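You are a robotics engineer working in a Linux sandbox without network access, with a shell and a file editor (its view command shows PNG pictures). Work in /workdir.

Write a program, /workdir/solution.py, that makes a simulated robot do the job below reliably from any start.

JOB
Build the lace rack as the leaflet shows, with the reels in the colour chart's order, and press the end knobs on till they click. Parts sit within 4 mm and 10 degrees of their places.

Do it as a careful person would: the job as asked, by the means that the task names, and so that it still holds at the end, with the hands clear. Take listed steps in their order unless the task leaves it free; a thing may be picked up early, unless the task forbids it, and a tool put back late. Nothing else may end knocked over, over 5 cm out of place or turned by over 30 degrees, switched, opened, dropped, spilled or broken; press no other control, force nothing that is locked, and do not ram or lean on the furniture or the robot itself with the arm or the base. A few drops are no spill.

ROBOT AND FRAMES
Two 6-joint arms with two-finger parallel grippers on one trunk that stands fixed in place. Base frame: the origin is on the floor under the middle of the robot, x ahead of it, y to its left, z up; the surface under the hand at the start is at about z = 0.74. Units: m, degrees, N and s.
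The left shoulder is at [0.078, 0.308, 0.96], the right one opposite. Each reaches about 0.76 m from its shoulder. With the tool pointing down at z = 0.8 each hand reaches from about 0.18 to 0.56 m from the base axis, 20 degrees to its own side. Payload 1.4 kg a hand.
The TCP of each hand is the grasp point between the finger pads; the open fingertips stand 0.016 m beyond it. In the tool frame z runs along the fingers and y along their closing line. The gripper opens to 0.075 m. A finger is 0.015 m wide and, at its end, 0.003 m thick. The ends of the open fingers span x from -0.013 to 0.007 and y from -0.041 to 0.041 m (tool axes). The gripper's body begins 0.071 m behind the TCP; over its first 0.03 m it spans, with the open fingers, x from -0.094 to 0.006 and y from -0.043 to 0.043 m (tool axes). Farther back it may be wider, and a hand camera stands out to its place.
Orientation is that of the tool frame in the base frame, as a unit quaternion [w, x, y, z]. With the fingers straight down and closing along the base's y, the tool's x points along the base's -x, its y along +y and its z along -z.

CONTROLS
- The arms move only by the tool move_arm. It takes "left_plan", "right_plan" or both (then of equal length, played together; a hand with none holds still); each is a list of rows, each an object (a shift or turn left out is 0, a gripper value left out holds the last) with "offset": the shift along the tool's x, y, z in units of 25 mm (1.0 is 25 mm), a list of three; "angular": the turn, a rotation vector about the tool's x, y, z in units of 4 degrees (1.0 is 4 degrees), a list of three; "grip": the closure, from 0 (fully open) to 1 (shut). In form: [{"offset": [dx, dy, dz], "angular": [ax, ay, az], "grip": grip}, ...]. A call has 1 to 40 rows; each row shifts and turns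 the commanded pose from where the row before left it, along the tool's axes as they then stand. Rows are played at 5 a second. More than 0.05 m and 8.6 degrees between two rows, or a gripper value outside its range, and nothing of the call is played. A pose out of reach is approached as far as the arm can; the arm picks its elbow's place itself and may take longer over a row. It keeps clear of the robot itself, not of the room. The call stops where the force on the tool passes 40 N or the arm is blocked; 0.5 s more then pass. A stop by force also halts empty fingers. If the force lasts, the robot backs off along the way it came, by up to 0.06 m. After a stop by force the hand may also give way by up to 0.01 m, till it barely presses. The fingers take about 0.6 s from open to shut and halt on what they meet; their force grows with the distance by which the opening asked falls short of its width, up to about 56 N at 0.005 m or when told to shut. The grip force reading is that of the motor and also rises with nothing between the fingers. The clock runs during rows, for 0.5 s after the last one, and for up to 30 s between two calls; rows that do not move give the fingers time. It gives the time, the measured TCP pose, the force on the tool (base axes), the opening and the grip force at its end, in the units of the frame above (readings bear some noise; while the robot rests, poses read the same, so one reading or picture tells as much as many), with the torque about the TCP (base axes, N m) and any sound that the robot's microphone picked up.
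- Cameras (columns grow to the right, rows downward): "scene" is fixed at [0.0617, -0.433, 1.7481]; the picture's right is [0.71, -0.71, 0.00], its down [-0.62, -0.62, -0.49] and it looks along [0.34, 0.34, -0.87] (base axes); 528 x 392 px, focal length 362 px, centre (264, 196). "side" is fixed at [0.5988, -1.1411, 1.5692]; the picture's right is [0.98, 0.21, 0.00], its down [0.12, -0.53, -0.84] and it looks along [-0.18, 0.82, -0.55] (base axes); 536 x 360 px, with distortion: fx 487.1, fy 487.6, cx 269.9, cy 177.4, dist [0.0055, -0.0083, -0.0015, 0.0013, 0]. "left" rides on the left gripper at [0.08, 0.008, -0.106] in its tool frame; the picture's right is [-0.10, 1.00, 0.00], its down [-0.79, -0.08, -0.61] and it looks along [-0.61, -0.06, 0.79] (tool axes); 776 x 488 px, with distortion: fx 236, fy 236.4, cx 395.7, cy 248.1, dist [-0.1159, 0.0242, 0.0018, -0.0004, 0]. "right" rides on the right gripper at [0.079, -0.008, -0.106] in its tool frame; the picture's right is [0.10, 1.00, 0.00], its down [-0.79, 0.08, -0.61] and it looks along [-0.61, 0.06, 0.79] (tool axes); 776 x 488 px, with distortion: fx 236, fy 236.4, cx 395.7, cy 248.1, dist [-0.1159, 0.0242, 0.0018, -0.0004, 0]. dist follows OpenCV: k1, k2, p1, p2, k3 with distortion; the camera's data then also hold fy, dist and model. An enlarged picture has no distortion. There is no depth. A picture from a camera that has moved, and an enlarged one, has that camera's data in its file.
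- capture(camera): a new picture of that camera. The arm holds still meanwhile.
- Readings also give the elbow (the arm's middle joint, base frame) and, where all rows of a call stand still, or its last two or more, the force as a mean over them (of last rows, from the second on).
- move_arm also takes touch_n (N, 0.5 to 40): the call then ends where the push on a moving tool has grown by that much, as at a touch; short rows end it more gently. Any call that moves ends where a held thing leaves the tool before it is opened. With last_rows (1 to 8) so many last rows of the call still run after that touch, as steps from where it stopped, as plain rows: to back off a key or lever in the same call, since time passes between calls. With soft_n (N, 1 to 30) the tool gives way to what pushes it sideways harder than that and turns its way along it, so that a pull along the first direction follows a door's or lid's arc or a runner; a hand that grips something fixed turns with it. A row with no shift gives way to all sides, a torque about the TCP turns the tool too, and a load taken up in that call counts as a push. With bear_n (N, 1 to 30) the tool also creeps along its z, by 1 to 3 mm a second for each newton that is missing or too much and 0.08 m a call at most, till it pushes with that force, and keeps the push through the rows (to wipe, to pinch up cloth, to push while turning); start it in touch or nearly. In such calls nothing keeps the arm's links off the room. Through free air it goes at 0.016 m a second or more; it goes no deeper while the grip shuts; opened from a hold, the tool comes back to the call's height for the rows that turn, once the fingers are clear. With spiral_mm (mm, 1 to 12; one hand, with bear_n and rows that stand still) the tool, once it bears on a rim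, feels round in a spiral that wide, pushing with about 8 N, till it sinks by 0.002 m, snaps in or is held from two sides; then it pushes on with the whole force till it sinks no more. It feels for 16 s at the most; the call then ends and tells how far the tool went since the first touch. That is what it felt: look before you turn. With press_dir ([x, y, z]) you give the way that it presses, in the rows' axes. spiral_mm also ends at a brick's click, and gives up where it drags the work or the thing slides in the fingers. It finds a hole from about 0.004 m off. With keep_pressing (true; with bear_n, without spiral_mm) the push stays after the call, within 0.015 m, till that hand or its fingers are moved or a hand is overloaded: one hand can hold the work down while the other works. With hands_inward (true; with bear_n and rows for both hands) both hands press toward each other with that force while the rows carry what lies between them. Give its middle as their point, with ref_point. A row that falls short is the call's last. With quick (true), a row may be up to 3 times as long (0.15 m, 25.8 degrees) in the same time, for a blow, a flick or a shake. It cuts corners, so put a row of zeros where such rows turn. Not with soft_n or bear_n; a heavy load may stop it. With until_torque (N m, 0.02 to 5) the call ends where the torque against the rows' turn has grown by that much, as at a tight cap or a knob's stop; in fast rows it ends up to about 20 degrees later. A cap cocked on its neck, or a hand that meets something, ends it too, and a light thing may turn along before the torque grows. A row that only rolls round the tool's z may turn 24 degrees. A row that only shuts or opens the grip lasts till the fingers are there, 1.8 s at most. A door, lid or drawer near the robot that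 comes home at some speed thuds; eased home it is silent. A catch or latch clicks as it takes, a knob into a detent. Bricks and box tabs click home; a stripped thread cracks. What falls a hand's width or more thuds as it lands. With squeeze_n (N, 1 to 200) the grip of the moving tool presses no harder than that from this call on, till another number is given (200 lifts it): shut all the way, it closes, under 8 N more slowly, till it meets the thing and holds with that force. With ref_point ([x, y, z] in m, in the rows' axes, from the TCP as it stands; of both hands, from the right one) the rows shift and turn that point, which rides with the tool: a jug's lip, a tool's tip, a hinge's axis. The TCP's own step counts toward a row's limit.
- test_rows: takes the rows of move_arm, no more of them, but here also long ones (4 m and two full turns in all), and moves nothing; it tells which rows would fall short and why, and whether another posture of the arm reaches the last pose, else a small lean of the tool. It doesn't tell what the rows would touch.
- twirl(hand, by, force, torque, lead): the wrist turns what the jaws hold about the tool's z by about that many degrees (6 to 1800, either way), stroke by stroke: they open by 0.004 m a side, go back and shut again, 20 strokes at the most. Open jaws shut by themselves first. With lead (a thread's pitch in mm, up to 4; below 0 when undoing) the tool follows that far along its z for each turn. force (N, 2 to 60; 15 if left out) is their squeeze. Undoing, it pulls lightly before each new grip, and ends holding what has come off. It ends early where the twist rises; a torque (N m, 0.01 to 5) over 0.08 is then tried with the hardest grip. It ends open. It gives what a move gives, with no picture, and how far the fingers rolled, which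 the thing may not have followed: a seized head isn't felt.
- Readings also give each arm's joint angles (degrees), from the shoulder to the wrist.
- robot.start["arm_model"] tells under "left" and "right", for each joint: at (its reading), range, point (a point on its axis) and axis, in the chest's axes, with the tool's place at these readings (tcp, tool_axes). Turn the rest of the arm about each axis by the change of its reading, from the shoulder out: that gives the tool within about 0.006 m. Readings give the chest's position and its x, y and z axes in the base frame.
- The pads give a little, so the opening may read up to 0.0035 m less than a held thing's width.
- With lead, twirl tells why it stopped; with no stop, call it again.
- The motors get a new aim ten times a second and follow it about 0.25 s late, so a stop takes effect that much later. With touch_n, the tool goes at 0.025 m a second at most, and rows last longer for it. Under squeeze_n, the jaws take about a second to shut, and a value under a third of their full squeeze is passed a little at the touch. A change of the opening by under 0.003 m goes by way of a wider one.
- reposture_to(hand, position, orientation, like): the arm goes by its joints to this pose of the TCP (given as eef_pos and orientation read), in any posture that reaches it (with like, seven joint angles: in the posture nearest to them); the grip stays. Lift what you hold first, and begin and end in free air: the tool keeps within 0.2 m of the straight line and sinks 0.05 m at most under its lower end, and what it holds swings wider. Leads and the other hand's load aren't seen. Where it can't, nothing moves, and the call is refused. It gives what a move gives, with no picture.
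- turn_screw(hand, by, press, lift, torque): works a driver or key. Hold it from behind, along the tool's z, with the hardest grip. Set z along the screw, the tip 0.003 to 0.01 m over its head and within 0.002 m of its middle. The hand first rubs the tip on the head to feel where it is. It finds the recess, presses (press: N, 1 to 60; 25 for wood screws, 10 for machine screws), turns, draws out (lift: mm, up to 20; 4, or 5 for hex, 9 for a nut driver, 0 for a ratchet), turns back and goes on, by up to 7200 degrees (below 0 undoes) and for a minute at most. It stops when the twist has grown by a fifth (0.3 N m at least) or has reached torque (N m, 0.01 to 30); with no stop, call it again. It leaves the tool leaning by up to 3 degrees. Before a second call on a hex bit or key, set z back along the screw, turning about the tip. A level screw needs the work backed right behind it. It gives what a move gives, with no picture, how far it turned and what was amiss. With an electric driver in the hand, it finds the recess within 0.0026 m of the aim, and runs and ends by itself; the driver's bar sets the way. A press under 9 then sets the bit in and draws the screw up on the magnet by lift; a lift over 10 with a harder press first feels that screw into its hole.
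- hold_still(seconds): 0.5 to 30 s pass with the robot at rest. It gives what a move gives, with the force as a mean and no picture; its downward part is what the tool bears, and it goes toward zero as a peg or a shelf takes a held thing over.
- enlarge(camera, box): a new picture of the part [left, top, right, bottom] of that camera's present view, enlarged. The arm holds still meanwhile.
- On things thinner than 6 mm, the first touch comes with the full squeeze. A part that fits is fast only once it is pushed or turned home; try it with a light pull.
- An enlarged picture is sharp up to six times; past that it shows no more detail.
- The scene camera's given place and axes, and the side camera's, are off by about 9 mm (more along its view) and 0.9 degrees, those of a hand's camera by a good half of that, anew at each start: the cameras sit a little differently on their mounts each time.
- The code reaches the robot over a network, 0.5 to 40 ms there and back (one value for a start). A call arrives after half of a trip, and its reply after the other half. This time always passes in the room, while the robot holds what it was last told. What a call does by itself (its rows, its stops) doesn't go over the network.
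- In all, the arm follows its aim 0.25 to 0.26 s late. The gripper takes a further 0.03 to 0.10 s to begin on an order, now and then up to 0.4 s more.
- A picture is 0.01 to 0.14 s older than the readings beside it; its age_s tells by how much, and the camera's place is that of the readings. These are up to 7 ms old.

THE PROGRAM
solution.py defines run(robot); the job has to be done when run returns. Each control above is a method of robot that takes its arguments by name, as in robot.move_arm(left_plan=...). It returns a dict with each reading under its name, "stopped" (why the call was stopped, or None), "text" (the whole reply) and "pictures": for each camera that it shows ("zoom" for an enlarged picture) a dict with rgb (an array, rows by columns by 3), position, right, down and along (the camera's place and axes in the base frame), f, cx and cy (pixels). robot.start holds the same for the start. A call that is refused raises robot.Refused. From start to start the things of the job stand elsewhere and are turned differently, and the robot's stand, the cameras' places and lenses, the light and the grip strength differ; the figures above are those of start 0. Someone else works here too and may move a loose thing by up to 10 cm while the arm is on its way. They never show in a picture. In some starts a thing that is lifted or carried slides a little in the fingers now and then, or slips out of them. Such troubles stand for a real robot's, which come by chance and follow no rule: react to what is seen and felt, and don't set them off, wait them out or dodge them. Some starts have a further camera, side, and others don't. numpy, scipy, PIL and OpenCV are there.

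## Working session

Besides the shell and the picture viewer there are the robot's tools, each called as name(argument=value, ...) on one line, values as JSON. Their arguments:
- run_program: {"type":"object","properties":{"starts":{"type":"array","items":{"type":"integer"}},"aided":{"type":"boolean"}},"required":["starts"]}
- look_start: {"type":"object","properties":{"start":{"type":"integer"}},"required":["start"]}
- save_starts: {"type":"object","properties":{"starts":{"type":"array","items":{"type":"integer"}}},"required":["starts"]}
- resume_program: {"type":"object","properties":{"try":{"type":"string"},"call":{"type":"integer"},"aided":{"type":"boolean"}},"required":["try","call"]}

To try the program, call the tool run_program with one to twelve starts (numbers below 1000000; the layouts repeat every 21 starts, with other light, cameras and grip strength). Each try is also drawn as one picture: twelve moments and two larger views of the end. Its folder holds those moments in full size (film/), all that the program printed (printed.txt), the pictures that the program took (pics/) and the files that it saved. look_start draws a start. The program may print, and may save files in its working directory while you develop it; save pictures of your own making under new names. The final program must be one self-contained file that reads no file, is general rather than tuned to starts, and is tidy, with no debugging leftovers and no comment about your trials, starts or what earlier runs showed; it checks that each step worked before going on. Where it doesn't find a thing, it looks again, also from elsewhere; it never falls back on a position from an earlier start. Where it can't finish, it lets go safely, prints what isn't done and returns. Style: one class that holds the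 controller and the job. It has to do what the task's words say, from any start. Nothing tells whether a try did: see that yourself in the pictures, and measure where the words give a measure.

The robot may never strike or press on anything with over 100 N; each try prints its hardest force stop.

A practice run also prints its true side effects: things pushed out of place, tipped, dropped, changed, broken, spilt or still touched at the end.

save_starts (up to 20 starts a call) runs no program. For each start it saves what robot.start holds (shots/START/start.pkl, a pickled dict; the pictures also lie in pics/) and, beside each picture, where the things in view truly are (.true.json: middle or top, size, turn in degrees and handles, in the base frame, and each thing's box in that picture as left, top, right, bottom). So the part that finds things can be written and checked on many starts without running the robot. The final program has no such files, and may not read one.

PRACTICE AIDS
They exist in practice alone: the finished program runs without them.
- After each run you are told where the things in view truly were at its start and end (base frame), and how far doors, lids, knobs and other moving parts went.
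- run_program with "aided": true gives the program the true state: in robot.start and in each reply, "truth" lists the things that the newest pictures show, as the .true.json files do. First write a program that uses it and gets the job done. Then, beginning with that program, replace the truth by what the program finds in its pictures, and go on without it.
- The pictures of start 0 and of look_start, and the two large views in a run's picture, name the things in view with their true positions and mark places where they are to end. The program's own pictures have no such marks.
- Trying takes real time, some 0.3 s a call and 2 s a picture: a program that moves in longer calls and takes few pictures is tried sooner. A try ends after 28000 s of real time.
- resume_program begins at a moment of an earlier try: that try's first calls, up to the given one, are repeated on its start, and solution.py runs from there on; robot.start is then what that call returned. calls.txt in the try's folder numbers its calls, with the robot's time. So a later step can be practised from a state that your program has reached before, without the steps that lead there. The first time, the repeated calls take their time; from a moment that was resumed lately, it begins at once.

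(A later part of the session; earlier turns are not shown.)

```bash
cd /workdir/runs; awk '$1>=145 && $1<=260' 021_start112/trace.txt | cut -c1-200
```

```text
  145  85    pic 29 right z1.9 base n 95 sup 0.78 sur 1.1 [ 0.1  0.  -0.1 -0.   0.1 -0.1]
  145  85    pic 29 right z1.9 upright n 98 sup 0.69 sur 0.5 [ 0.  -0.2  0.1  0.1 -0.   0. ]
  145  85    truth upright [424.  10. 836.] yaw -106.0 tilt 0 | belief-truth [-12.1   4.2   0.3] yaw -104.9
  145  85 STEP the low rod
  145  85 PICK low rod left 1.7459
  151  88    pic 30 left z2.7 low rod n 80 sup 0.77 sur 0.6 [-1.5 -3.1 -1.5 -0.  -0.   0.1]
  151  88    pic 30 left z2.7 low rod n 94 sup 0.26 sur 1.4 [ 1.2  1.1  1.8 -0.  -0.1  6.4]
  151  88   ends 0.6123 0.3543
  151  88    pic 30 left z2.7 low rod n 80 sup 0.77 sur 1.3 [-1.5 -3.1 -1.4 -0.  -0.1  0.1]
  153  90    pic 31 left z2.3 low rod n 80 sup 0.79 sur 0.9 [ 0.2 -0.9 -0.8 -0.   0.   0.1]
  155  91 at grasp low rod [ 0.4  0.8 -0.9 -0.1  0.   0. ]
  157  94    pic 32 left z2.0 low rod n 28 sup 0.81 sur 0.6 [ 0.7  0.1 -0.4  0.1  0.2  0.2]
  157  94    pic 32 left z2.0 low rod n 28 sup 0.77 sur 0.7 [ 2.   0.3 -1.1  0.4  1.7  0.1]
  162  97    pic 33 left z1.0 upright n 32 sup 0.75 sur 1.4 [ 2.6 -1.1  1.1 -0.1 -0.1 -0.2]
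  162  97    pic 33 left z1.0 base n 79 sup 0.66 sur 1.7 [ 0.8 -0.7 -0.5 -0.4 -0.4  0.1]
  162  97    pic 33 left z1.0 low rod n 28 sup 0.63 sur 0.3 [-0.   0.  -0.   0.   0.2  0.1]
  162  97    pic 33 left z1.0 low rod n 29 sup 0.69 sur 0.6 [ 1.2  0.2  1.4  0.3  0.1 -0. ]
  162  97 tip [-58.9   0.9  -1.6]
  162  98    pic 34 right z2.7 upright n 128 sup 0.78 sur 1.4 [-2.1  0.   0.9 -0.3  0.4 -0.2]
  162  98    pic 34 right z2.7 low rod n 40 sup 0.80 sur 1.0 [ 0.   0.7 -0.9  0.1 -0.8 -0.2]
  162  98 tip [-58.8   1.   -1.7]
  164 100    pic 35 left z1.0 upright n 70 sup 0.78 sur 1.8 [ 0.4  0.9  1.8 -0.2 -0.3 -0.1]
  164 100    pic 35 left z1.0 base n 80 sup 0.88 sur 0.8 [ 0.1 -0.2 -0.5 -0.2  0.  -0. ]
  164 100    pic 35 left z1.0 low rod n 28 sup 0.67 sur 0.5 [ 0.1  0.  -0.  -0.   0.   0.1]
  164 100    pic 35 left z1.0 low rod n 28 sup 0.80 sur 1.1 [ 0.5 -0.7 -1.6 -0.4  2.3  1.6]
  164 100   SLID low rod
  164 100 tip [-11.1   0.6  -5.5]
  166 101   line up [-0.1 -1.1 -1.8]
  166 102   line up [-0.1 -1.2 -0.2]
  169 103 by joints [ 6.5  2.3 -2.5]
  169 104    pic 36 left z1.0 upright n 110 sup 0.83 sur 3.1 [ 3.1 -0.2  1.1  0.   2.2 -0.3]
  169 104    pic 36 left z1.0 base n 71 sup 0.87 sur 1.0 [-0.1  0.1 -0.4 -0.1 -0.1 -0. ]
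  169 104    pic 36 left z1.0 low rod n 20 sup 0.71 sur 0.8 [ 0.2  0.2 -0.1  0.2  3.5  0.4]
  169 104    pic 36 left z1.0 low rod n 20 sup 0.77 sur 0.7 [-0.5  0.1 -0.2  0.3  5.9  0.6]
  169 104 seen [ 0.9  2.1 -8. ] [-0.  -0.2  0.3 -0.   2.4 -0. ]
  169 104 MISSED HOLE
  171 106    pic 37 left z1.0 upright n 50 sup 0.73 sur 2.6 [-3.4  0.5  0.2 -0.2 -0.3  0.4]
  171 106    pic 37 left z1.0 base n 79 sup 0.71 sur 1.3 [-0.2 -0.1 -0.7 -0.2 -0.1  0. ]
  171 106    pic 37 left z1.0 low rod n 28 sup 0.60 sur 0.8 [ 0.9  0.1 -0.6  0.1  0.4  0.1]
  171 106    pic 37 left z1.0 low rod n 31 sup 0.60 sur 1.1 [ 1.9  0.5 -0.3  0.9  6.1 -0.1]
  171 106 tip [-46.6   0.2   2.2]
  171 107    pic 38 right z2.7 upright n 128 sup 0.79 sur 0.9 [ 0.1 -0.4  0.   0.1  0.1  0.1]
  171 107    pic 38 right z2.7 low rod n 44 sup 0.44 sur 2.6 [ 1.4  1.5 -2.9  0.5  2.  -0.1]
  171 107 tip [-46.7   0.2   2.2]
  174 109    pic 39 left z1.0 upright n 71 sup 0.74 sur 1.4 [ 1.8 -0.3  0.5 -0.  -0.1 -0.1]
  174 109    pic 39 left z1.0 base n 81 sup 0.83 sur 1.0 [ 0.2 -0.3 -0.5 -0.2 -0.1 -0.1]
  174 109    pic 39 left z1.0 low rod n 28 sup 0.80 sur 0.4 [ 0.1 -0.1 -0.3 -0.   0.4  0.1]
  174 109    pic 39 left z1.0 low rod n 29 sup 0.79 sur 0.3 [ 0.4 -0.  -0.4  0.   1.6 -0. ]
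  174 109 tip [-16.    1.2   0.2]
  175 110   line up [ 0.2  0.4 -0.9]
  177 111 by joints [ 6.3  1.6 -0.3]
  177 112    pic 40 left z1.0 upright n 113 sup 0.76 sur 2.8 [ 1.8  0.6  1.5 -0.   2.6 -0.2]
  177 112    pic 40 left z1.0 base n 83 sup 0.87 sur 1.2 [ 0.4  0.4 -0.3  0.   0.1  0. ]
  177 112    pic 40 left z1.0 low rod n 19 sup 0.73 sur 0.5 [ 0.2  0.3 -0.5  0.1  0.8 -0.2]
  177 112    pic 40 left z1.0 low rod n 20 sup 0.76 sur 0.6 [-1.6  0.3 -0.3  0.3  4.2  0.1]
  177 112 seen [ 1.5  0.8 -3.4] [-0.2 -0.2  0.4 -0.   2.6  0.1]
  177 112 MISSED HOLE
  180 114    pic 41 left z1.0 upright n 50 sup 0.74 sur 2.2 [-2.8 -0.  -0.1 -0.1 -0.2  0.4]
  180 114    pic 41 left z1.0 base n 80 sup 0.68 sur 1.2 [-0.4 -0.2 -0.7 -0.1 -0.   0. ]
  180 114    pic 41 left z1.0 low rod n 28 sup 0.60 sur 0.6 [ 0.5  0.1 -1.1  0.1  0.5 -0.1]
  180 114    pic 41 left z1.0 low rod n 30 sup 0.72 sur 1.2 [ 1.4  1.  -1.5  1.2  4.  -0.8]
  180 114   SLID low rod
  180 114 tip [-47.7  -2.   -2. ]
  180 115    pic 42 right z2.7 upright n 128 sup 0.78 sur 0.6 [ 0.  -0.3  0.1  0.   0.   0. ]
  180 115    pic 42 right z2.7 low rod n 47 sup 0.47 sur 0.6 [ 0.3  0.1 -2.5  0.  -1.7  0.1]
  180 115 tip [-47.2  -1.9  -2.3]
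  182 117    pic 43 left z1.0 upright n 72 sup 0.72 sur 1.3 [ 1.6 -0.2  0.3 -0.  -0.1 -0.1]
  182 117    pic 43 left z1.0 base n 82 sup 0.82 sur 0.8 [ 0.  -0.2 -0.5 -0.1 -0.  -0. ]
  182 117    pic 43 left z1.0 low rod n 30 sup 0.75 sur 0.9 [-0.3  0.  -0.2  0.   0.   0. ]
  182 117    pic 43 left z1.0 low rod n 30 sup 0.76 sur 0.3 [ 0.9  0.1 -0.6  0.2 -1.2 -0.2]
  182 117 tip [-15.2   0.2   0.8]
  183 118   line up [ 0.1 -0.4  0.2]
  185 119 by joints [9.  0.3 0.3]
  185 120    pic 44 left z1.0 upright n 81 sup 0.70 sur 2.7 [ 1.4  0.4  1.6 -0.   2.4 -0.2]
  185 120    pic 44 left z1.0 base n 83 sup 0.86 sur 0.7 [ 0.1  0.1 -0.3 -0.   0.1  0. ]
  185 120    pic 44 left z1.0 low rod n 20 sup 0.83 sur 0.3 [-0.   0.3 -0.1  0.1  0.  -0.3]
  185 120    pic 44 left z1.0 low rod n 19 sup 0.86 sur 0.3 [-0.6  0.4 -0.1  0.3  1.8 -0.3]
  185 120 seen [ 4.1 -0.4 -1.3] [-0.1 -0.2  0.3 -0.   2.5  0.1]
  185 120 MISSED HOLE
  188 122    pic 45 left z1.0 upright n 53 sup 0.75 sur 2.2 [-2.9 -0.1  0.  -0.1 -0.1  0.2]
  188 122    pic 45 left z1.0 base n 79 sup 0.74 sur 0.9 [-0.2 -0.1 -0.6 -0.1 -0.  -0. ]
  188 122    pic 45 left z1.0 low rod n 30 sup 0.77 sur 0.3 [ 0.2  0.1 -0.1  0.  -0.  -0.1]
  188 122    pic 45 left z1.0 low rod n 30 sup 0.77 sur 0.5 [ 0.8  0.2 -1.1  0.3  0.9 -0.1]
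  188 122 tip [-47.9  -0.3   3.4]
  188 123    pic 46 right z2.7 upright n 128 sup 0.78 sur 0.7 [ 0.2 -0.   0.2  0.   0.1 -0. ]
  188 123    pic 46 right z2.7 low rod n 51 sup 0.35 sur 1.2 [-0.4 -0.1  0.8 -0.1 -0.7  0.2]
  188 123 tip [-47.9  -0.4   3.4]
  190 125    pic 47 left z1.0 upright n 72 sup 0.75 sur 1.0 [ 1.2 -0.5  0.1 -0.1 -0.  -0.1]
  190 125    pic 47 left z1.0 base n 83 sup 0.79 sur 0.8 [ 0.2 -0.1 -0.3 -0.1 -0.1 -0. ]
  190 125    pic 47 left z1.0 low rod n 30 sup 0.76 sur 0.6 [-0.2 -0.1 -0.2 -0.   0.1  0.1]
  190 125    pic 47 left z1.0 low rod n 30 sup 0.75 sur 0.3 [ 1.1  0.  -0.9  0.  -1.4 -0.2]
  190 125 tip [-15.2   1.4  -0.4]
  192 126   line up [-0.2 -0.9 -0.5]
  194 127 by joints [9.5 0.1 0.4]
  194 128    pic 48 left z1.0 upright n 82 sup 0.71 sur 2.6 [ 1.6  0.5  1.5 -0.   2.6 -0.1]
  194 128    pic 48 left z1.0 base n 83 sup 0.85 sur 0.8 [ 0.2  0.2 -0.3  0.   0.1 -0. ]
  194 128    pic 48 left z1.0 low rod n 18 sup 0.84 sur 0.2 [ 0.   0.1 -0.1  0.   0.  -0.2]
  194 128    pic 48 left z1.0 low rod n 20 sup 0.83 sur 0.3 [-0.7  0.2 -0.2  0.2  2.1 -0.1]
  194 128 seen [ 4.5 -0.3 -1.3] [-0.1 -0.1  0.4 -0.   2.6  0.1]
  194 128 MISSED HOLE
  196 129 TROUBLE the low rod does not go into its hole
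  204 133    pic 49 left z1.0 base n 96 sup 0.64 sur 1.9 [-2.5  2.4 -0.7  0.1  0.1  0.3]
  204 133    pic 49 left z1.0 low rod n 30 sup 0.63 sur 1.1 [-0.2 -0.2  0.2 -0.  -0.  -0.3]
  204 133    pic 49 left z1.0 low rod n 30 sup 0.71 sur 1.1 [ 1.5  0.3 -2.3  0.7  3.5  0.2]
  209 137    pic 50 left z2.6 low rod n 87 sup 0.73 sur 1.5 [-6.  -2.3 -0.3 -0.   0.  -0.3]
  214 138 STEP the low rod
  214 138 PICK low rod left 1.7601
  219 141    pic 51 left z2.7 low rod n 87 sup 0.73 sur 0.4 [ 1.3 -0.3 -1.  -0.  -0.  -0.1]
  219 141    pic 51 left z2.7 low rod n 94 sup 0.39 sur 1.8 [ 4.2 -3.9 -5.4 -0.   0.1  0.1]
  219 141   ends 0.5889 0.4225
  219 141    pic 51 left z2.7 low rod n 87 sup 0.73 sur 1.0 [ 1.3 -0.3 -0.8 -0.  -0.1 -0.1]
  221 143    pic 52 left z2.3 low rod n 79 sup 0.78 sur 0.5 [ 0.6  0.  -0.   0.   0.   0. ]
  223 144 at grasp low rod [ 0.6  0.   0.1 -0.1  0.1  0. ]
  225 147    pic 53 left z1.9 low rod n 28 sup 0.76 sur 0.7 [ 0.9  0.1 -0.3  0.   0.4 -0. ]
  225 147    pic 53 left z1.9 low rod n 28 sup 0.81 sur 0.7 [ 1.4  0.1 -1.4  0.2  2.7  0.1]
  232 150    pic 54 left z1.0 upright n 30 sup 0.73 sur 0.9 [ 0.5 -1.2  0.6  0.  -0.  -0.1]
  232 150    pic 54 left z1.0 base n 79 sup 0.68 sur 1.1 [ 0.4 -0.3 -0.7 -0.2 -0.2 -0. ]
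  232 150    pic 54 left z1.0 low rod n 28 sup 0.70 sur 0.7 [0.2 0.2 0.1 0.1 0.1 0. ]
  232 150    pic 54 left z1.0 low rod n 29 sup 0.70 sur 0.5 [ 0.2  0.2  1.7  0.3  1.1 -0. ]
  232 150 tip [-57.    1.1  -0.2]
  232 151    pic 55 right z2.7 upright n 128 sup 0.78 sur 0.6 [-0.3 -0.2  0.3 -0.1  0.1 -0.2]
  232 151    pic 55 right z2.7 low rod n 41 sup 0.79 sur 0.8 [-0.3  0.4 -0.1  0.  -1.1 -0.3]
  232 151 tip [-57.1   1.2   0.8]
  234 153    pic 56 left z1.0 upright n 67 sup 0.82 sur 1.0 [ 0.1  0.3  1.3  0.  -0.  -0. ]
  234 153    pic 56 left z1.0 base n 78 sup 0.87 sur 0.7 [ 0.   0.  -0.4 -0.1  0.  -0. ]
  234 153    pic 56 left z1.0 low rod n 28 sup 0.64 sur 1.9 [-0.6  0.1 -0.1  0.   0.   0.1]
  234 153    pic 56 left z1.0 low rod n 28 sup 0.73 sur 0.7 [-0.8 -0.4 -1.1 -0.2  1.4  1. ]
  234 153 tip [-13.4  -0.5  -0.4]
  236 154   line up [-0.4  0.9  0.6]
  238 155 by joints [20.1 -0.9 -1.1]
  238 156    pic 57 left z1.0 upright n 55 sup 0.88 sur 1.1 [ 0.3 -0.5  0.8  0.   0.2  0.1]
  238 156    pic 57 left z1.0 base n 53 sup 0.85 sur 0.5 [ 0.2  0.1 -0.   0.  -0.1 -0.1]
  238 156    pic 57 left z1.0 low rod n 10 sup 0.57 sur 0.7 [ 0.   0.7 -0.2  0.1  0.   0.2]
  238 156    pic 57 left z1.0 low rod n 10 sup 0.66 sur 0.8 [-0.4  0.6 -0.8  0.3  3.1  0.6]
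  238 156 seen [18.9  0.2 -1.7] [-0.1 -0.2  0.3 -0.   0.3  0.1]
  244 161    pic 58 left z1.5 upright n 76 sup 0.73 sur 2.4 [-2.6 -1.  -1.4 -0.4 -0.2  0.1]
  244 161    pic 58 left z1.5 low rod n 68 sup 0.70 sur 0.7 [ 0.2 -0.5  0.3  0.   0.5  0.3]
  245 162 head [-1.2  0.5  0.5 -0.2  0.2 -0.1]
  247 164 pushed 42 [-0.8  0.5  0.3 -0.2  0.4 -0.3] [6.8, 2.1, -3.2]
  250 165 pushed 115 [-2.6 -0.3 -0.5  0.1  0.3 -0.5] [3.4, 2.7, -1.1]
  251 166 pushed 113 [-0.3 -0.2  0.6  0.2  0.2 -0.2] [1.6, 2.3, -2.3]
  252 167 pushed 113.5000 [-1.5 -0.3 -0.1  0.1 -0.   0.2] [1.7, 0.2, -1.7]
  255 170    pic 59 left z1.5 upright n 96 sup 0.80 sur 2.0 [-2.7  1.   0.6  0.   0.1  0.2]
  255 170    pic 59 left z1.5 low rod n 72 sup 0.76 sur 1.3 [ 1.2 -0.5 -0.8  0.   1.2 -0. ]
  255 170 home [ 0.4 -0.2 -0.7 -0.   1.2 -0.1]
  255 170    truth low rod [342.  -3. 819.] yaw -15.0 tilt 90 | belief-truth [-11.7   2.4   1.4] yaw -105.0
  255 170 STEP the middle rod
  255 170 PICK middle rod left 1.7598
  258 173    pic 60 left z2.7 middle rod n 87 sup 0.71 sur 0.9 [-1.8 -2.5 -2.5 -0.  -0.  -0.1]
  258 173    pic 60 left z2.7 middle rod n 92 sup 0.54 sur 1.0 [ 2.5  2.7  2.2  0.  -0.3 -0.1]
  258 173   ends 0.5810 0.4938
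  258 173    pic 60 left z2.7 middle rod n 87 sup 0.71 sur 1.9 [-1.8 -2.5 -2.2 -0.1 -0.2 -0.1]
  260 175    pic 61 left z2.3 middle rod n 79 sup 0.81 sur 2.0 [ 0.9 -1.1 -1.6 -0.  -0.2 -0.3]
```

```bash
cd /workdir/dev; cat sv.py; cat mont.py; cat mock.py
```

```text
from dbg import *
import sys
run=sys.argv[1]; ns=[int(x) for x in sys.argv[2].split(',')]; names=sys.argv[3].split(',') if len(sys.argv)>3 and sys.argv[3] else []
ims=[]
for n in ns:
    s,v,_=restore(run,n,Off); ims.append(overlay(v,[s.match(v,k) for k in names]))
show(ims,2 if len(ims)>1 else 1,float(sys.argv[4]) if len(sys.argv)>4 else 1)
import sys,glob
from PIL import Image
def mont(files,out,cols=2,scale=1.0,rot=0):
    ims=[(Image.open(f) if isinstance(f,str) else Image.fromarray(f)).convert('RGB') for f in files]
    if rot: ims=[i.rotate(rot) for i in ims]
    w=max(i.size[0] for i in ims); h=max(i.size[1] for i in ims)
    rows=(len(ims)+cols-1)//cols
    W=Image.new('RGB',(w*cols,h*rows))
    for i,im in enumerate(ims): W.paste(im,((i%cols)*w,(i//cols)*h))
    if scale!=1: W=W.resize((int(W.size[0]*scale),int(W.size[1]*scale)),Image.LANCZOS)
    W.save(out)
if __name__=='__main__':
    d=glob.glob(f'/workdir/runs/{int(sys.argv[1]):03d}_*')[0]
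    al=[f for f in sorted(glob.glob(d+"/pics/*.png")) if "/000_" not in f]; fs=[al[int(n)] for n in sys.argv[2].split(",")]
    mont(fs,'/workdir/pics/'+(sys.argv[5] if len(sys.argv)>5 else 'm')+'.png',int(sys.argv[3]) if len(sys.argv)>3 else 2,float(sys.argv[4]) if len(sys.argv)>4 else 1)
from dbg import *
import sys
from scipy.spatial.transform import Rotation as Ro
class M(LaceRack):
    def send(s,**plans):
        for h,rows in plans.items():
            a=s.arms[h]; s.t+=0.2*len(rows)+0.5
            if 'grip' in rows[0]: a.width=OPEN*(1-rows[0]['grip']) or s.expect
        s.heard+='snap'; return {'left_force':0,'right_force':0}
    def play(s,h,path,push=None):
        a=s.arms[h]; s.send(**{h:s.rows_along(h,path,0 if push is None else push)}); pts=s.skin(h); fn=[f.name for f in traceback.extract_stack()[-4:-1]]
        if 'travel' in fn:
            S=np.vstack([s.solids([a.held]),s.hand_solids(OTHER[h])]); r=[distance(apply(s.tool_at(h,j),pts),S).min()/MM for j in path]
            if min(r)<min(r[0],r[-1],12)-3 or min(r)<2: s.out.append('%s:%s room %.0f %s at %d/%d'%(s.step,fn[-2],min(r),s.hit(h,path[int(np.argmin(r))]),np.argmin(r),len(r)))
        L=min(leeway(j) for j in path)
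        if L<1: s.out.append('%s:%s lee %.0f'%(s.step,fn[-2],L))
        a.joints=path[-1]; return {'left_force':0,'right_force':0}
    def hit(s,h,j):
        P=apply(s.tool_at(h,j),s.skin(h)); d={n:distance(P,moved(SHAPES[n].solids,s.where(n))).min() for n in s.known if n!=s.arms[h].held}; d['hand']=distance(P,s.hand_solids(OTHER[h])).min(); d['table']=P[:,2].min()-TABLE; return min(d,key=d.get)
    def best_hold(s,h,n,o,frame=None):
        r=super().best_hold(h,n,o,frame)
        if r[0]<0.6 and n not in KNOBS:
            T=s.where(n)@r[1]; j=s.joints_for(h,T); s.out.append('%s %s %s room %.0f %s'%(n,(j/DEG).round(),(s.joints_for(h,pose(.05*Z)@T)/DEG).round(),distance(apply(T,finger_shape(r[2]+.02).skin),s.solids([n])).min()/MM,T[:3,2]*10))
        return r
    def take(s,h,n,g,w): s.expect=w; super().take(h,n,g,w)
    def take_head(s,*a): s.expect=.019; super().take_head(*a)
    def picture(s,*a): return None
    def measure(s,*a): return True
    def check_ends(s,*a): pass
    def true(s,n): pass
    def note(s,*w):
        if w[0]=='STEP': s.step=w[1][4:]
        if w[0] in('PICK','ease','knob to') and w[-1]<0.7: s.out.append('%s:%s %.2f'%(s.step,w[0],w[-1]))
        if w[0]=='TROUBLE': s.out.append('TROUBLE %s %s'%(w[1],[f.name for f in traceback.extract_tb(w[1].__traceback__)]))
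        if w[0]=='knob to': s.out.append('k%d,%d'%tuple(w[1]))
    def survey(s):
        for h in SIDE: s.park(h)
        T=truth_of(s.st); c=np.mean([T[k][:3,3] for k in REELS],0); T['reel tray']=pose((*c[:2],TABLE))@spin(Z,heading(T['red'])); T['rod tray']=T[RODS[1]]@pose((-.004,0,-.024))
        for n in T: s.put(n,None,T[n],spread(1,1))
        for k,p in zip(KNOBS,KN.get(s.st,[None]*3)):
            while p is None or (s.st not in KN and distance(np.array([[p[0]*MM,p[1]*MM,.743]]),s.solids()[:-1])[0]<.04): p=s.rng.uniform((230,-150),(640,580))
            s.put(k,None,pose((p[0]*MM,p[1]*MM,TABLE))@rests(k)[0],spread(1,1))
KN={1:[[250,489],[494,320],[562,351]],10:[[276,143],[347,160],[309,-152]],19:[[599,386],[624,63],[385,153]],4:[[532,270],[308,400],[369,479]],7:[[547,83],[378,307],[343,482]],9:[[458,236],[345,101],[417,459]],12:[[414,376],[355,126],[488,300]]}
for st in eval(sys.argv[1]):
    s=M(SimpleNamespace(start=pickle.load(open('/workdir/shots/%d/start.pkl'%st,'rb')))); s.st=st; s.t=0; s.out=[]; s.rng=np.random.default_rng(st); t0=time.time(); s.build()
    print(st,'t %.0f cpu %.0f'%(s.t,time.time()-t0),'; '.join(dict.fromkeys(s.out)),flush=True)
```

```bash
cd /workdir/dev; python3 sv.py 021_start112 34,35,38,46 "low rod,upright" 1; grep -h -B1 SLID ../runs/021_start1{05,12}/trace.txt | grep pic | cut -c1-150 | wc -l;  grep -h -B2 SLID ../runs/021_start1{05,12}/trace.txt | grep pic | cut -c11-150
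```

```text
   pic 34 right z2.7 low rod n 40 sup 0.77 sur 0.8 [-1.2  0.9  1.5  0.1 -0.4 -0.2]
   pic 34 right z2.7 upright n 128 sup 0.78 sur 1.4 [-2.1  0.   0.9 -0.3  0.4 -0.2]
   pic 35 left z1.0 low rod n 28 sup 0.67 sur 0.5 [ 0.1  0.1 -0.   0.   0.   0.1]
   pic 35 left z1.0 upright n 70 sup 0.78 sur 1.8 [ 0.4  0.9  1.9 -0.2 -0.3 -0.1]
   pic 38 right z2.7 low rod n 46 sup 0.48 sur 2.2 [ 1.5  1.3 -3.2  0.4  2.1 -0. ]
   pic 38 right z2.7 upright n 128 sup 0.79 sur 0.9 [ 0.1 -0.4  0.   0.1  0.1  0.1]
   pic 46 right z2.7 low rod n 54 sup 0.34 sur 0.7 [ 0.2 -0.2  0.  -0.   0.5  0.2]
   pic 46 right z2.7 upright n 128 sup 0.78 sur 0.7 [ 0.2 -0.   0.2  0.   0.1 -0. ]
9
   pic 56 left z1.0 middle rod n 28 sup 0.76 sur 2.0 [-0.7  0.  -0.1  0.   0.   0.1]
   pic 56 left z1.0 middle rod n 30 sup 0.91 sur 0.6 [ 2.1 -0.2 -1.2 -0.2 -3.8  0.3]
   pic 89 right z1.0 yellow n 45 sup 0.38 sur 0.7 [-0.1 -0.  -0.1 -0.   0.2  0.1]
   pic 89 right z1.0 yellow n 48 sup 0.62 sur 1.1 [-0.1 -1.  -4.  -2.4 -0.5  0.9]
   pic 97 right z1.0 green n 51 sup 0.56 sur 0.6 [ 0.2 -0.2  0.2 -0.1 -0.  -0. ]
   pic 97 right z1.0 green n 60 sup 0.67 sur 0.7 [ 0.2  0.6 -2.1 -0.2 -0.8 -0.1]
   pic 130 right z1.0 pink n 46 sup 0.42 sur 0.4 [ 0.  -0.1  0.2 -0.   0.   0. ]
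   pic 130 right z1.0 pink n 53 sup 0.75 sur 0.6 [ 0.4 -2.2 -0.7 -2.6 -0.8  0.1]
   pic 163 right z1.0 grey n 43 sup 0.63 sur 0.6 [ 0.1 -0.  -0.  -0.   0.   0.2]
   pic 163 right z1.0 grey n 45 sup 0.78 sur 0.9 [-0.3  1.8 -2.4  0.5  0.1  0.9]
   pic 179 right z3.8 first knob n 45 sup 0.60 sur 0.4 [-0.3  0.1  0.  -0.   0.  -0. ]
   pic 179 right z3.8 first knob n 52 sup 0.74 sur 0.7 [-2.6  0.1 -0.   0.   0.5  0.5]
   pic 35 left z1.0 low rod n 28 sup 0.67 sur 0.5 [ 0.1  0.  -0.  -0.   0.   0.1]
   pic 35 left z1.0 low rod n 28 sup 0.80 sur 1.1 [ 0.5 -0.7 -1.6 -0.4  2.3  1.6]
   pic 41 left z1.0 low rod n 28 sup 0.60 sur 0.6 [ 0.5  0.1 -1.1  0.1  0.5 -0.1]
   pic 41 left z1.0 low rod n 30 sup 0.72 sur 1.2 [ 1.4  1.  -1.5  1.2  4.  -0.8]
   pic 105 right z4.2 green n 43 sup 0.39 sur 1.0 [ 0.7  0.7 -0.4  0.5 -0.7 -1. ]
   pic 105 right z4.2 green n 43 sup 0.72 sur 1.9 [ 0.6 -0.1 -7.6 -1.3 -0.4 -1.2]
```

View /workdir/pics/m.png

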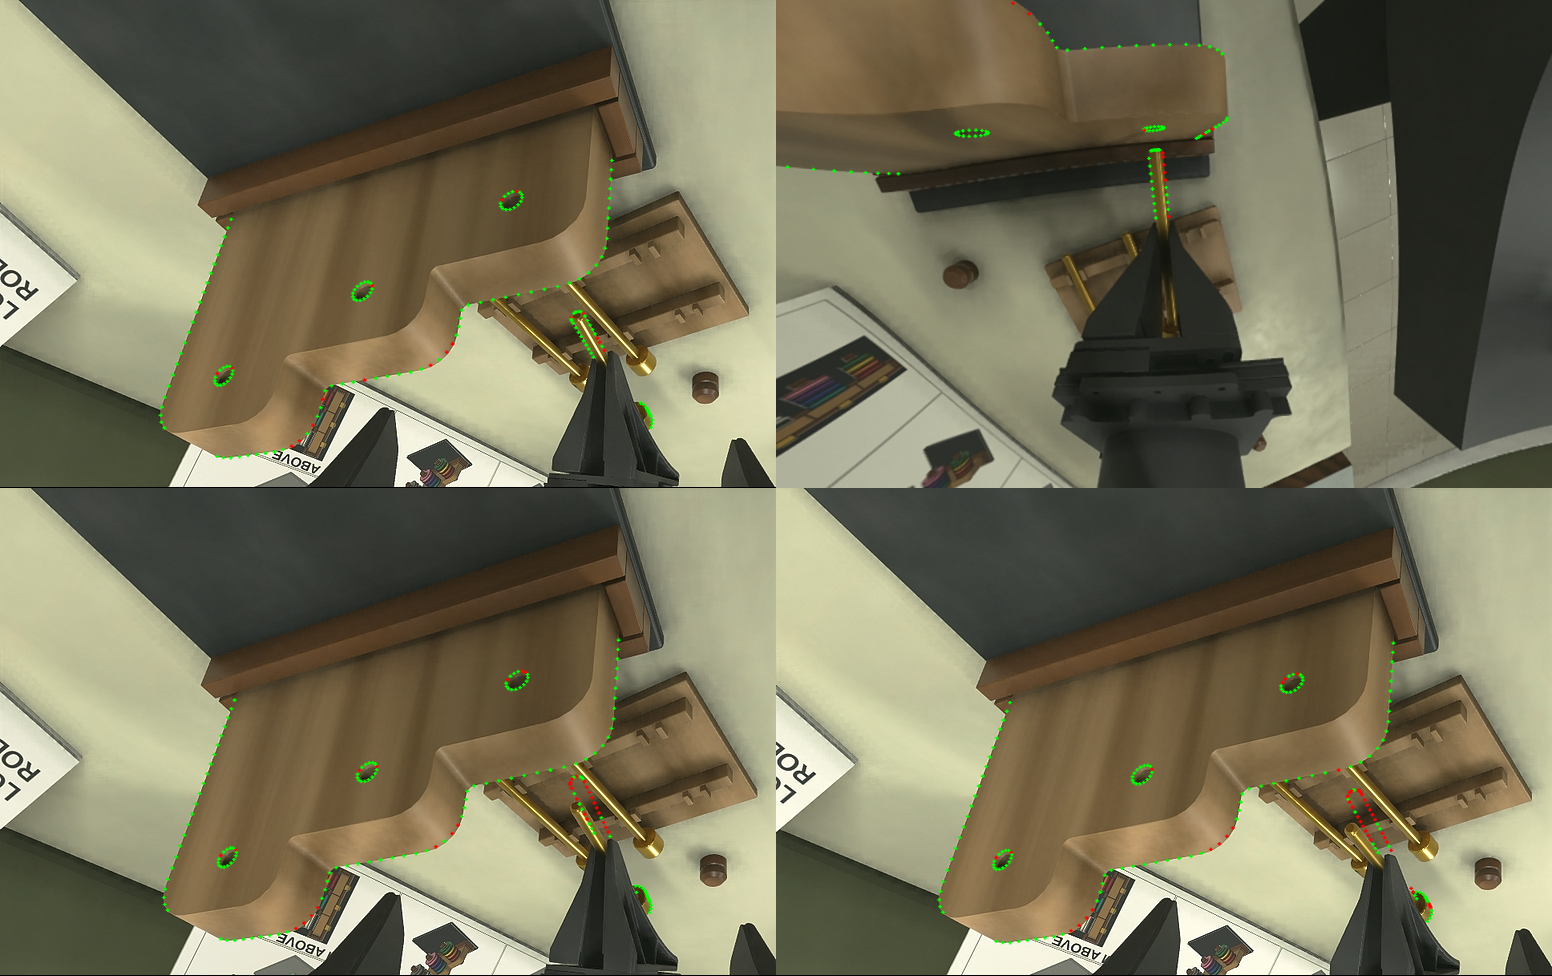

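```bash
cd /workdir/runs; awk '/STEP the first knob/{f=1} f' 021_start112/trace.txt | cut -c1-170 | grep -v candidate | sed -n 1,150p
```

```text
  671 518 STEP the first knob
  684 522 PICK first knob left 1.4164
  689 525    pic 177 left z4.8 first knob n 70 sup 0.80 sur 0.8 [-0.4 -0.4 -1.1  0.   0.2 -0.1]
  691 527    pic 178 left z4.9 first knob n 70 sup 0.64 sur 0.4 [-0.   0.3  0.2  0.   0.1 -0.1]
  692 528 at grasp first knob [ 1.  -0.8  0.5 -0.1 -0.3 -0.1]
  695 531    pic 179 left z4.9 first knob n 46 sup 0.65 sur 1.3 [-0.3  1.5  0.2  0.  -0.  -1.3]
  695 531    pic 179 left z4.9 first knob n 46 sup 0.70 sur 0.6 [-1.1  2.   0.3  0.   0.  -1.8]
  695 531 knob to [ 280. -150.] 1.1808
  703 533    pic 180 left z1.5 base n 15 sup 0.61 sur 0.5 [-0.2 -0.3  0.   0.  -0.   0.2]
  703 533    pic 180 left z1.5 first knob n 46 sup 0.69 sur 0.8 [ 0.   0.3  0.1 -0.   0.1 -0. ]
  703 533    pic 180 left z1.5 first knob n 46 sup 0.70 sur 0.2 [-0.1  0.4  0.1  0.   0.2 -0.2]
  708 537    pic 181 left z4.8 first knob n 70 sup 0.63 sur 1.7 [-2.5 -0.4 -1.2  0.   0.1  0. ]
  716 538 PICK first knob right 1.8356
  723 541    pic 182 right z4.9 first knob n 56 sup 0.87 sur 2.1 [-0.4  0.  -4.6  0.   0.2  0. ]
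  724 543    pic 183 right z4.9 first knob n 56 sup 0.87 sur 0.8 [-0.4  0.1 -0.9 -0.  -0.1  0.1]
  726 544 at grasp first knob [0.2 0.9 0.2 0.1 0.1 0.1]
  729 547    pic 184 right z4.9 first knob n 46 sup 0.89 sur 1.3 [-0.9 -1.2  1.   0.   0.3  0.5]
  729 547    pic 184 right z4.9 first knob n 46 sup 0.81 sur 0.9 [-3.1 -1.4  1.3 -0.  -2.2 -1.2]
  729 547 ease 1.6050
  742 552    pic 185 left z1.5 upright n 83 sup 0.53 sur 1.7 [ 1.1  0.3  0.4  0.4  0.2 -0.2]
  742 552    pic 185 left z1.5 low rod n 32 sup 0.67 sur 1.0 [ 0.6 -0.1 -0.   0.  -0.1  0.1]
  744 553 head [ 0.1  0.1 -0.4  0.   0.1  0. ]
  746 556    pic 186 left z1.0 upright n 73 sup 0.68 sur 0.8 [ 0.7  0.1  0.1  0.1  0.1 -0. ]
  746 556    pic 186 left z1.0 low rod n 21 sup 0.61 sur 1.2 [ 0.7  0.  -0.3 -0.   0.9  0. ]
  746 556    pic 186 left z1.0 first knob n 30 sup 0.78 sur 1.0 [-1.1 -0.4 -1.   0.   0.4  0.4]
  746 556    pic 186 left z1.0 green n 60 sup 0.58 sur 2.3 [-0.6  0.7 -3.   0.   1.5  0.3]
  746 557    pic 187 right z1.0 upright n 23 sup 0.72 sur 1.0 [ 0.8 -0.9 -0.3 -0.1 -0.   0.1]
  746 557    pic 187 right z1.0 base n 80 sup 0.72 sur 0.8 [-0.2  0.5  0.5  0.2  0.   0. ]
  746 557    pic 187 right z1.0 first knob n 46 sup 0.61 sur 1.0 [-0.6  0.2  0.3  0.  -0.1 -0.2]
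  746 557    pic 187 right z1.0 first knob n 46 sup 0.64 sur 0.9 [-2.6  0.2  0.3 -0.1  0.1  0.2]
  746 557    pic 187 right z1.0 green n 80 sup 0.73 sur 1.2 [ 0.2 -0.6  0.2  0.  -0.1 -0.2]
  746 557    pic 187 right z1.0 low rod n 12 sup 0.89 sur 0.6 [-0.1 -0.1  0.2 -0.  -0.2 -0.1]
  746 558    pic 188 right z3.9 green n 81 sup 0.71 sur 1.9 [ 0.5 -0.4  0.6 -0.  -0.1  0. ]
  746 558    pic 188 right z3.9 low rod n 12 sup 0.99 sur 0.2 [-0.  0.  0. -0. -0.  0.]
  746 558    pic 188 right z3.9 first knob n 46 sup 0.64 sur 0.5 [-0.1 -0.1  0.1 -0.  -0.3  0.1]
  746 558    pic 188 right z3.9 first knob n 46 sup 0.67 sur 0.6 [-0.8 -0.2  0.2  0.1 -1.8 -0.5]
  746 558 knob [23.5 -0.8 31.9] [-3.5  1.2 -5.8  0.8 -2.  -0.6]
  749 560    pic 189 right z1.8 upright n 29 sup 0.56 sur 0.9 [-0.1 -1.3  0.1  0.1  0.   0.1]
  749 560    pic 189 right z1.8 first knob n 46 sup 0.74 sur 0.7 [-0.1  0.   0.2  0.  -0.1 -0.3]
  749 560    pic 189 right z1.8 first knob n 46 sup 0.76 sur 0.5 [-0.1 -0.2  0.3 -0.  -1.  -1.8]
  749 560    pic 189 right z1.8 green n 62 sup 0.53 sur 1.4 [ 0.6 -0.1 -1.   0.1  0.2  0.1]
  749 560 knob [10.1  0.9  0.6]
  750 561   line up [-0.1  1.1 -0.3]
  751 562   line up [-0.7  1.1  0. ]
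  752 563   line up [-1.1 -0.8  1.2]
  753 564   line up [-0.6 -0.8  0.3]
  755 565   >> ['heard: snap']
  755 565 by joints [-9.6  0.5 -0.6]
  767 572    pic 190 right z1.9 upright n 28 sup 0.88 sur 0.7 [-0.3 -0.4 -0.8 -0.1 -0.1 -0. ]
  767 572    pic 190 right z1.9 first knob n 40 sup 0.71 sur 1.5 [-3.5 -0.7 -0.3 -0.   0.4  0.3]
  767 572    pic 190 right z1.9 green n 88 sup 0.36 sur 1.6 [-1.3 -0.1 -0.2  0.  -0.1 -0.2]
  767 572 knob at [ 99.6 -75.9  63.4]
  767 572    truth low rod [342.  -3. 818.] yaw -4.0 tilt 93 | belief-truth [-12.1   2.2   1.8] yaw -105.3
  767 572 STEP the second knob
  777 574 PICK second knob left 1.4266
  781 577    pic 191 left z4.8 second knob n 70 sup 0.68 sur 0.9 [-0.6  1.3  0.5  0.   0.   0.2]
  782 579    pic 192 left z4.9 second knob n 70 sup 0.58 sur 1.1 [-0.5  0.9  0.6 -0.  -0.   0.2]
  784 580 at grasp second knob [ 0.6  1.6  0.9 -0.1  0.1 -0.5]
  787 583    pic 193 left z4.9 second knob n 45 sup 0.64 sur 0.7 [-0.6  0.2  0.1 -0.  -0.1 -0.4]
  787 583    pic 193 left z4.9 second knob n 45 sup 0.54 sur 0.4 [-0.9  0.3 -0.2 -0.  -1.6 -0.5]
  787 583 knob to [ 280. -150.] 0.9897
  797 586    pic 194 left z1.5 base n 15 sup 0.61 sur 0.3 [-0.2 -0.2  0.   0.   0.   0.1]
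  797 586    pic 194 left z1.5 second knob n 45 sup 0.68 sur 1.3 [ 0.  -0.1 -0.4  0.  -0.3  0.2]
  797 586    pic 194 left z1.5 second knob n 45 sup 0.70 sur 0.8 [-0.3  0.1 -0.6  0.1 -1.   0.5]
  802 590    pic 195 left z4.8 second knob n 70 sup 0.43 sur 1.8 [-0.9  5.3 -3.   0.  -0.   0. ]
  802 590 TROUBLE the second knob is not where it was
  811 592 STEP the second knob
  825 600    pic 197 right z1.0 second knob n 70 sup 0.72 sur 0.1 [-0.1  0.7  0.1 -0.  -0.   0. ]
  825 600    pic 196 right z1.0 second knob n 70 sup 0.71 sur 0.6 [ 0.2 -0.6 -1.4  0.   0.1 -0. ]
  825 600    pic 197 right z1.0 second knob n 42 sup 0.77 sur 0.5 [ 1.  -0.3 -0.4 -0.  -0.  -1.8]
  825 600    pic 196 right z1.0 second knob n 42 sup 0.57 sur 0.9 [ 1.9  0.5 -0.3  0.  -0.1 -2.1]
  825 600    pic 196 right z1.0 second knob n 70 sup 0.72 sur 0.1 [-0.  -0.8 -0.3  0.   0.   0. ]
  825 600    pic 197 right z1.0 second knob n 70 sup 0.72 sur 0.6 [-0.3  1.3  0.9  0.  -0.   0.1]
  825 600    pic 198 right z1.0 second knob n 70 sup 0.75 sur 0.1 [-0.1  0.5  0.2 -0.  -0.   0. ]
  825 600    pic 196 right z1.0 second knob n 70 sup 0.71 sur 0.4 [ 0.1 -0.1 -1.   0.   0.   0. ]
  825 600    pic 196 right z1.0 second knob n 42 sup 0.62 sur 0.3 [ 0.6  2.3 -0.1  0.  -0.   0.2]
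  825 600    pic 197 right z1.0 second knob n 42 sup 0.66 sur 0.6 [-0.8  0.8  0.1  0.   0.1 -1.5]
  825 600    pic 198 right z1.0 second knob n 42 sup 0.65 sur 0.6 [ 0.7  1.4 -0.1  0.   0.  -2.9]
  825 600    pic 196 right z1.0 second knob n 58 sup 0.49 sur 1.3 [-0.9 -3.1 -0.6 -0.2  0.1 -1.5]
  825 600    pic 198 right z1.0 second knob n 60 sup 0.29 sur 0.6 [-3.4 -2.4  0.6 -0.1  0.  -1.5]
  825 600    pic 197 right second knob not in view
  825 600    pic 196 right z1.0 second knob n 58 sup 0.57 sur 0.7 [ 9.7 13.8 -0.   0.  -0.   5.7]
  825 600    pic 198 right z1.0 second knob n 63 sup 0.28 sur 1.0 [-1.  -4.7  4.8 -0.  -0.1 -0.1]
  825 600    pic 197 right second knob not in view
  825 600    pic 196 right z1.0 second knob n 61 sup 0.17 sur 0.3 [-0.1  4.7 13.2 -0.  -0.   0. ]
  825 600    pic 196 right z1.0 second knob n 70 sup 0.30 sur 0.5 [-0.2  2.8  2.  -0.1 -0.   0. ]
  825 600    pic 198 right second knob not in view
  825 600    pic 197 right second knob not in view
  825 600    pic 196 right z1.0 second knob n 42 sup 0.34 sur 0.2 [ 0.1 -1.2  0.2 -0.   0.   0.5]
  825 600    pic 198 right second knob not in view
  825 600    pic 197 right second knob not in view
  825 600    pic 196 right z1.0 second knob n 67 sup 0.21 sur 0.7 [ 0.7  1.1 -4.4  0.1  0.1  0.1]
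  825 600    pic 198 right second knob not in view
  825 600    pic 197 right second knob not in view
  825 600    pic 196 right z1.0 second knob n 64 sup 0.23 sur 0.8 [-3.  -1.4 -0.8  0.   0.1 -2.9]
  825 600    pic 198 right second knob not in view
  825 600    pic 197 right second knob not in view
  825 600    pic 198 right z1.0 second knob n 70 sup 0.75 sur 0.1 [-0.1  0.5  0.2 -0.  -0.   0. ]
  825 600    pic 196 right z1.0 second knob n 70 sup 0.71 sur 0.4 [ 0.1 -0.1 -1.   0.   0.   0. ]
  825 600 PICK second knob right 1.7945
  833 603    pic 199 right z4.9 second knob n 56 sup 0.89 sur 0.9 [-0.6 -0.  -1.5  0.  -0.   0.1]
  834 605    pic 200 right z4.9 second knob n 56 sup 0.88 sur 0.4 [-0.2 -0.2 -0.2  0.  -0.1  0.1]
  837 607 at grasp second knob [-1.2  0.6  0.1 -0.1 -0.  -0.2]
  840 610    pic 201 right z4.9 second knob n 46 sup 0.90 sur 1.4 [-1.1 -1.6  0.1  0.  -0.3  0.6]
  840 610    pic 201 right z4.9 second knob n 46 sup 0.80 sur 0.7 [-1.8 -1.6  0.1 -0.  -0.8  0.6]
  840 610 ease 1.6959
  854 615    pic 202 left z1.8 upright n 92 sup 0.64 sur 2.1 [ 0.5 -0.8  0.1 -0.1  0.5 -0.3]
  854 615    pic 202 left z1.8 middle rod n 31 sup 0.64 sur 1.5 [ 0.7 -0.2  0.2  0.   0.1  0. ]
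  855 616 head [ 0.1 -0.1  0.6 -0.   0.3  0.2]
  858 619    pic 203 left z1.5 upright n 85 sup 0.66 sur 1.9 [ 0.2 -0.4  0.1 -0.1  0.4 -0.2]
  858 619    pic 203 left z1.5 middle rod n 23 sup 0.60 sur 1.2 [ 1.1 -0.1 -0.2  0.   0.5  0.2]
  858 619    pic 203 left z1.5 second knob n 26 sup 0.80 sur 0.8 [-1.1 -0.4  0.2  0.   0.4 -0.3]
  858 619    pic 203 left z1.5 pink n 61 sup 0.68 sur 2.5 [-0.5  0.5 -3.3  0.   1.8 -0.2]
  858 620    pic 204 right z1.0 upright n 32 sup 0.63 sur 0.4 [ 0.3  0.1 -0.3  0.1 -0.   0. ]
  858 620    pic 204 right z1.0 base n 73 sup 0.66 sur 0.7 [ 0.4 -0.3  0.  -0.1 -0.1  0. ]
  858 620    pic 204 right z1.0 second knob n 46 sup 0.64 sur 0.7 [-0.3  0.  -0.2 -0.   0.1  0.2]
  858 620    pic 204 right z1.0 second knob n 60 sup 0.73 sur 0.6 [-1.7  0.2 -0.3 -0.   0.4  1.3]
  858 620    pic 204 right z1.0 pink n 72 sup 0.70 sur 1.0 [ 0.4 -0.4 -0.1  0.   0.1 -0.1]
  858 620    pic 204 right z1.0 middle rod n 11 sup 0.83 sur 1.0 [-0.  -0.2  0.2  0.  -0.3 -0.2]
  858 621    pic 205 right z3.7 pink n 72 sup 0.69 sur 1.6 [ 0.2 -0.5  0.3  0.   0.  -0.2]
  858 621    pic 205 right z3.7 middle rod n 11 sup 0.96 sur 1.4 [ 0.  -0.3  0.   0.  -0.  -0.2]
  858 621    pic 205 right z3.7 second knob n 42 sup 0.71 sur 0.8 [-0.4 -0.   0.  -0.  -0.1  0.3]
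  858 621    pic 205 right z3.7 second knob n 42 sup 0.73 sur 0.5 [-1.9  0.1  0.   0.  -0.1  0.4]
  858 621 knob [19.9 -0.3 30.7] [ 0.1 -4.6  1.1  0.3 -0.3  2. ]
  860 623    pic 206 right z2.3 upright n 29 sup 0.74 sur 1.0 [ 0.5 -1.2 -0.4 -0.2  0.   0.1]
  860 623    pic 206 right z2.3 second knob n 46 sup 0.68 sur 0.6 [-0.1  0.1  0.   0.   0.2  0.2]
  860 623    pic 206 right z2.3 second knob n 46 sup 0.71 sur 0.2 [-0.4  0.1 -0.   0.   0.4  0.6]
  860 623    pic 206 right z2.3 pink n 65 sup 0.56 sur 0.8 [ 0.2  0.1  0.4  0.  -0.1 -0. ]
  860 623 knob [9.1 1.5 3.1]
  862 624   line up [-0.4 -1.  -0.4]
  863 625   line up [ 2.4 -1.2 -2.7]
  864 626   line up [-0.4 -0.  -0.4]
  866 627   >> ['heard: snap']
  866 627 by joints [-9.5  0.1 -1. ]
  877 634    pic 207 right z1.9 upright n 53 sup 0.53 sur 2.4 [ 0.7 -1.  -2.8 -0.2 -0.  -0.1]
  877 634    pic 207 right z1.9 second knob n 41 sup 0.74 sur 1.8 [-4.6  0.3  0.6 -0.   0.2  0.2]
  877 634    pic 207 right z1.9 pink n 87 sup 0.27 sur 0.9 [-0.6  0.  -0.1  0.   0.2  0. ]
  877 634 knob at [101.6   0.4  97.9]
  877 634    truth middle rod [414. -26. 853.] yaw 147.0 tilt 95 | belief-truth [-10.8   4.8   0.6] yaw -104.6
  877 634 STEP the third knob
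  886 636 PICK third knob left 0.9761
  892 639    pic 208 left z4.6 third knob n 69 sup 0.64 sur 1.2 [ 0.9 -0.9 -1.9 -0.   0.2 -0.2]
  894 641    pic 209 left z4.8 third knob n 64 sup 0.58 sur 1.0 [ 0.3  0.8 -0.8  0.  -0.  -0. ]
  897 644 at grasp third knob [ 1.7 -0.   0.5  0.2  0.2 -0.3]
  900 647    pic 210 left z4.9 third knob n 39 sup 0.71 sur 0.7 [ 0.6 -0.1  0.  -0.1  0.5 -0.9]
  900 647    pic 210 left z4.9 third knob n 39 sup 0.69 sur 0.4 [ 0.7 -0.2 -0.  -0.   0.1 -2.3]
  900 647 knob to [ 280. -150.] 1.0188
  907 649    pic 211 left z1.5 base n 32 sup 0.75 sur 1.4 [-0.1 -2.1  0.  -0.  -0.1  0.1]
  907 649    pic 211 left z1.5 third knob n 39 sup 0.63 sur 0.6 [ 0.3 -0.4  0.1  0.   0.1  0.4]
  907 649    pic 211 left z1.5 third knob n 40 sup 0.65 sur 0.7 [ 0.8 -0.9 -0.   0.3 -0.9 -1.5]
```

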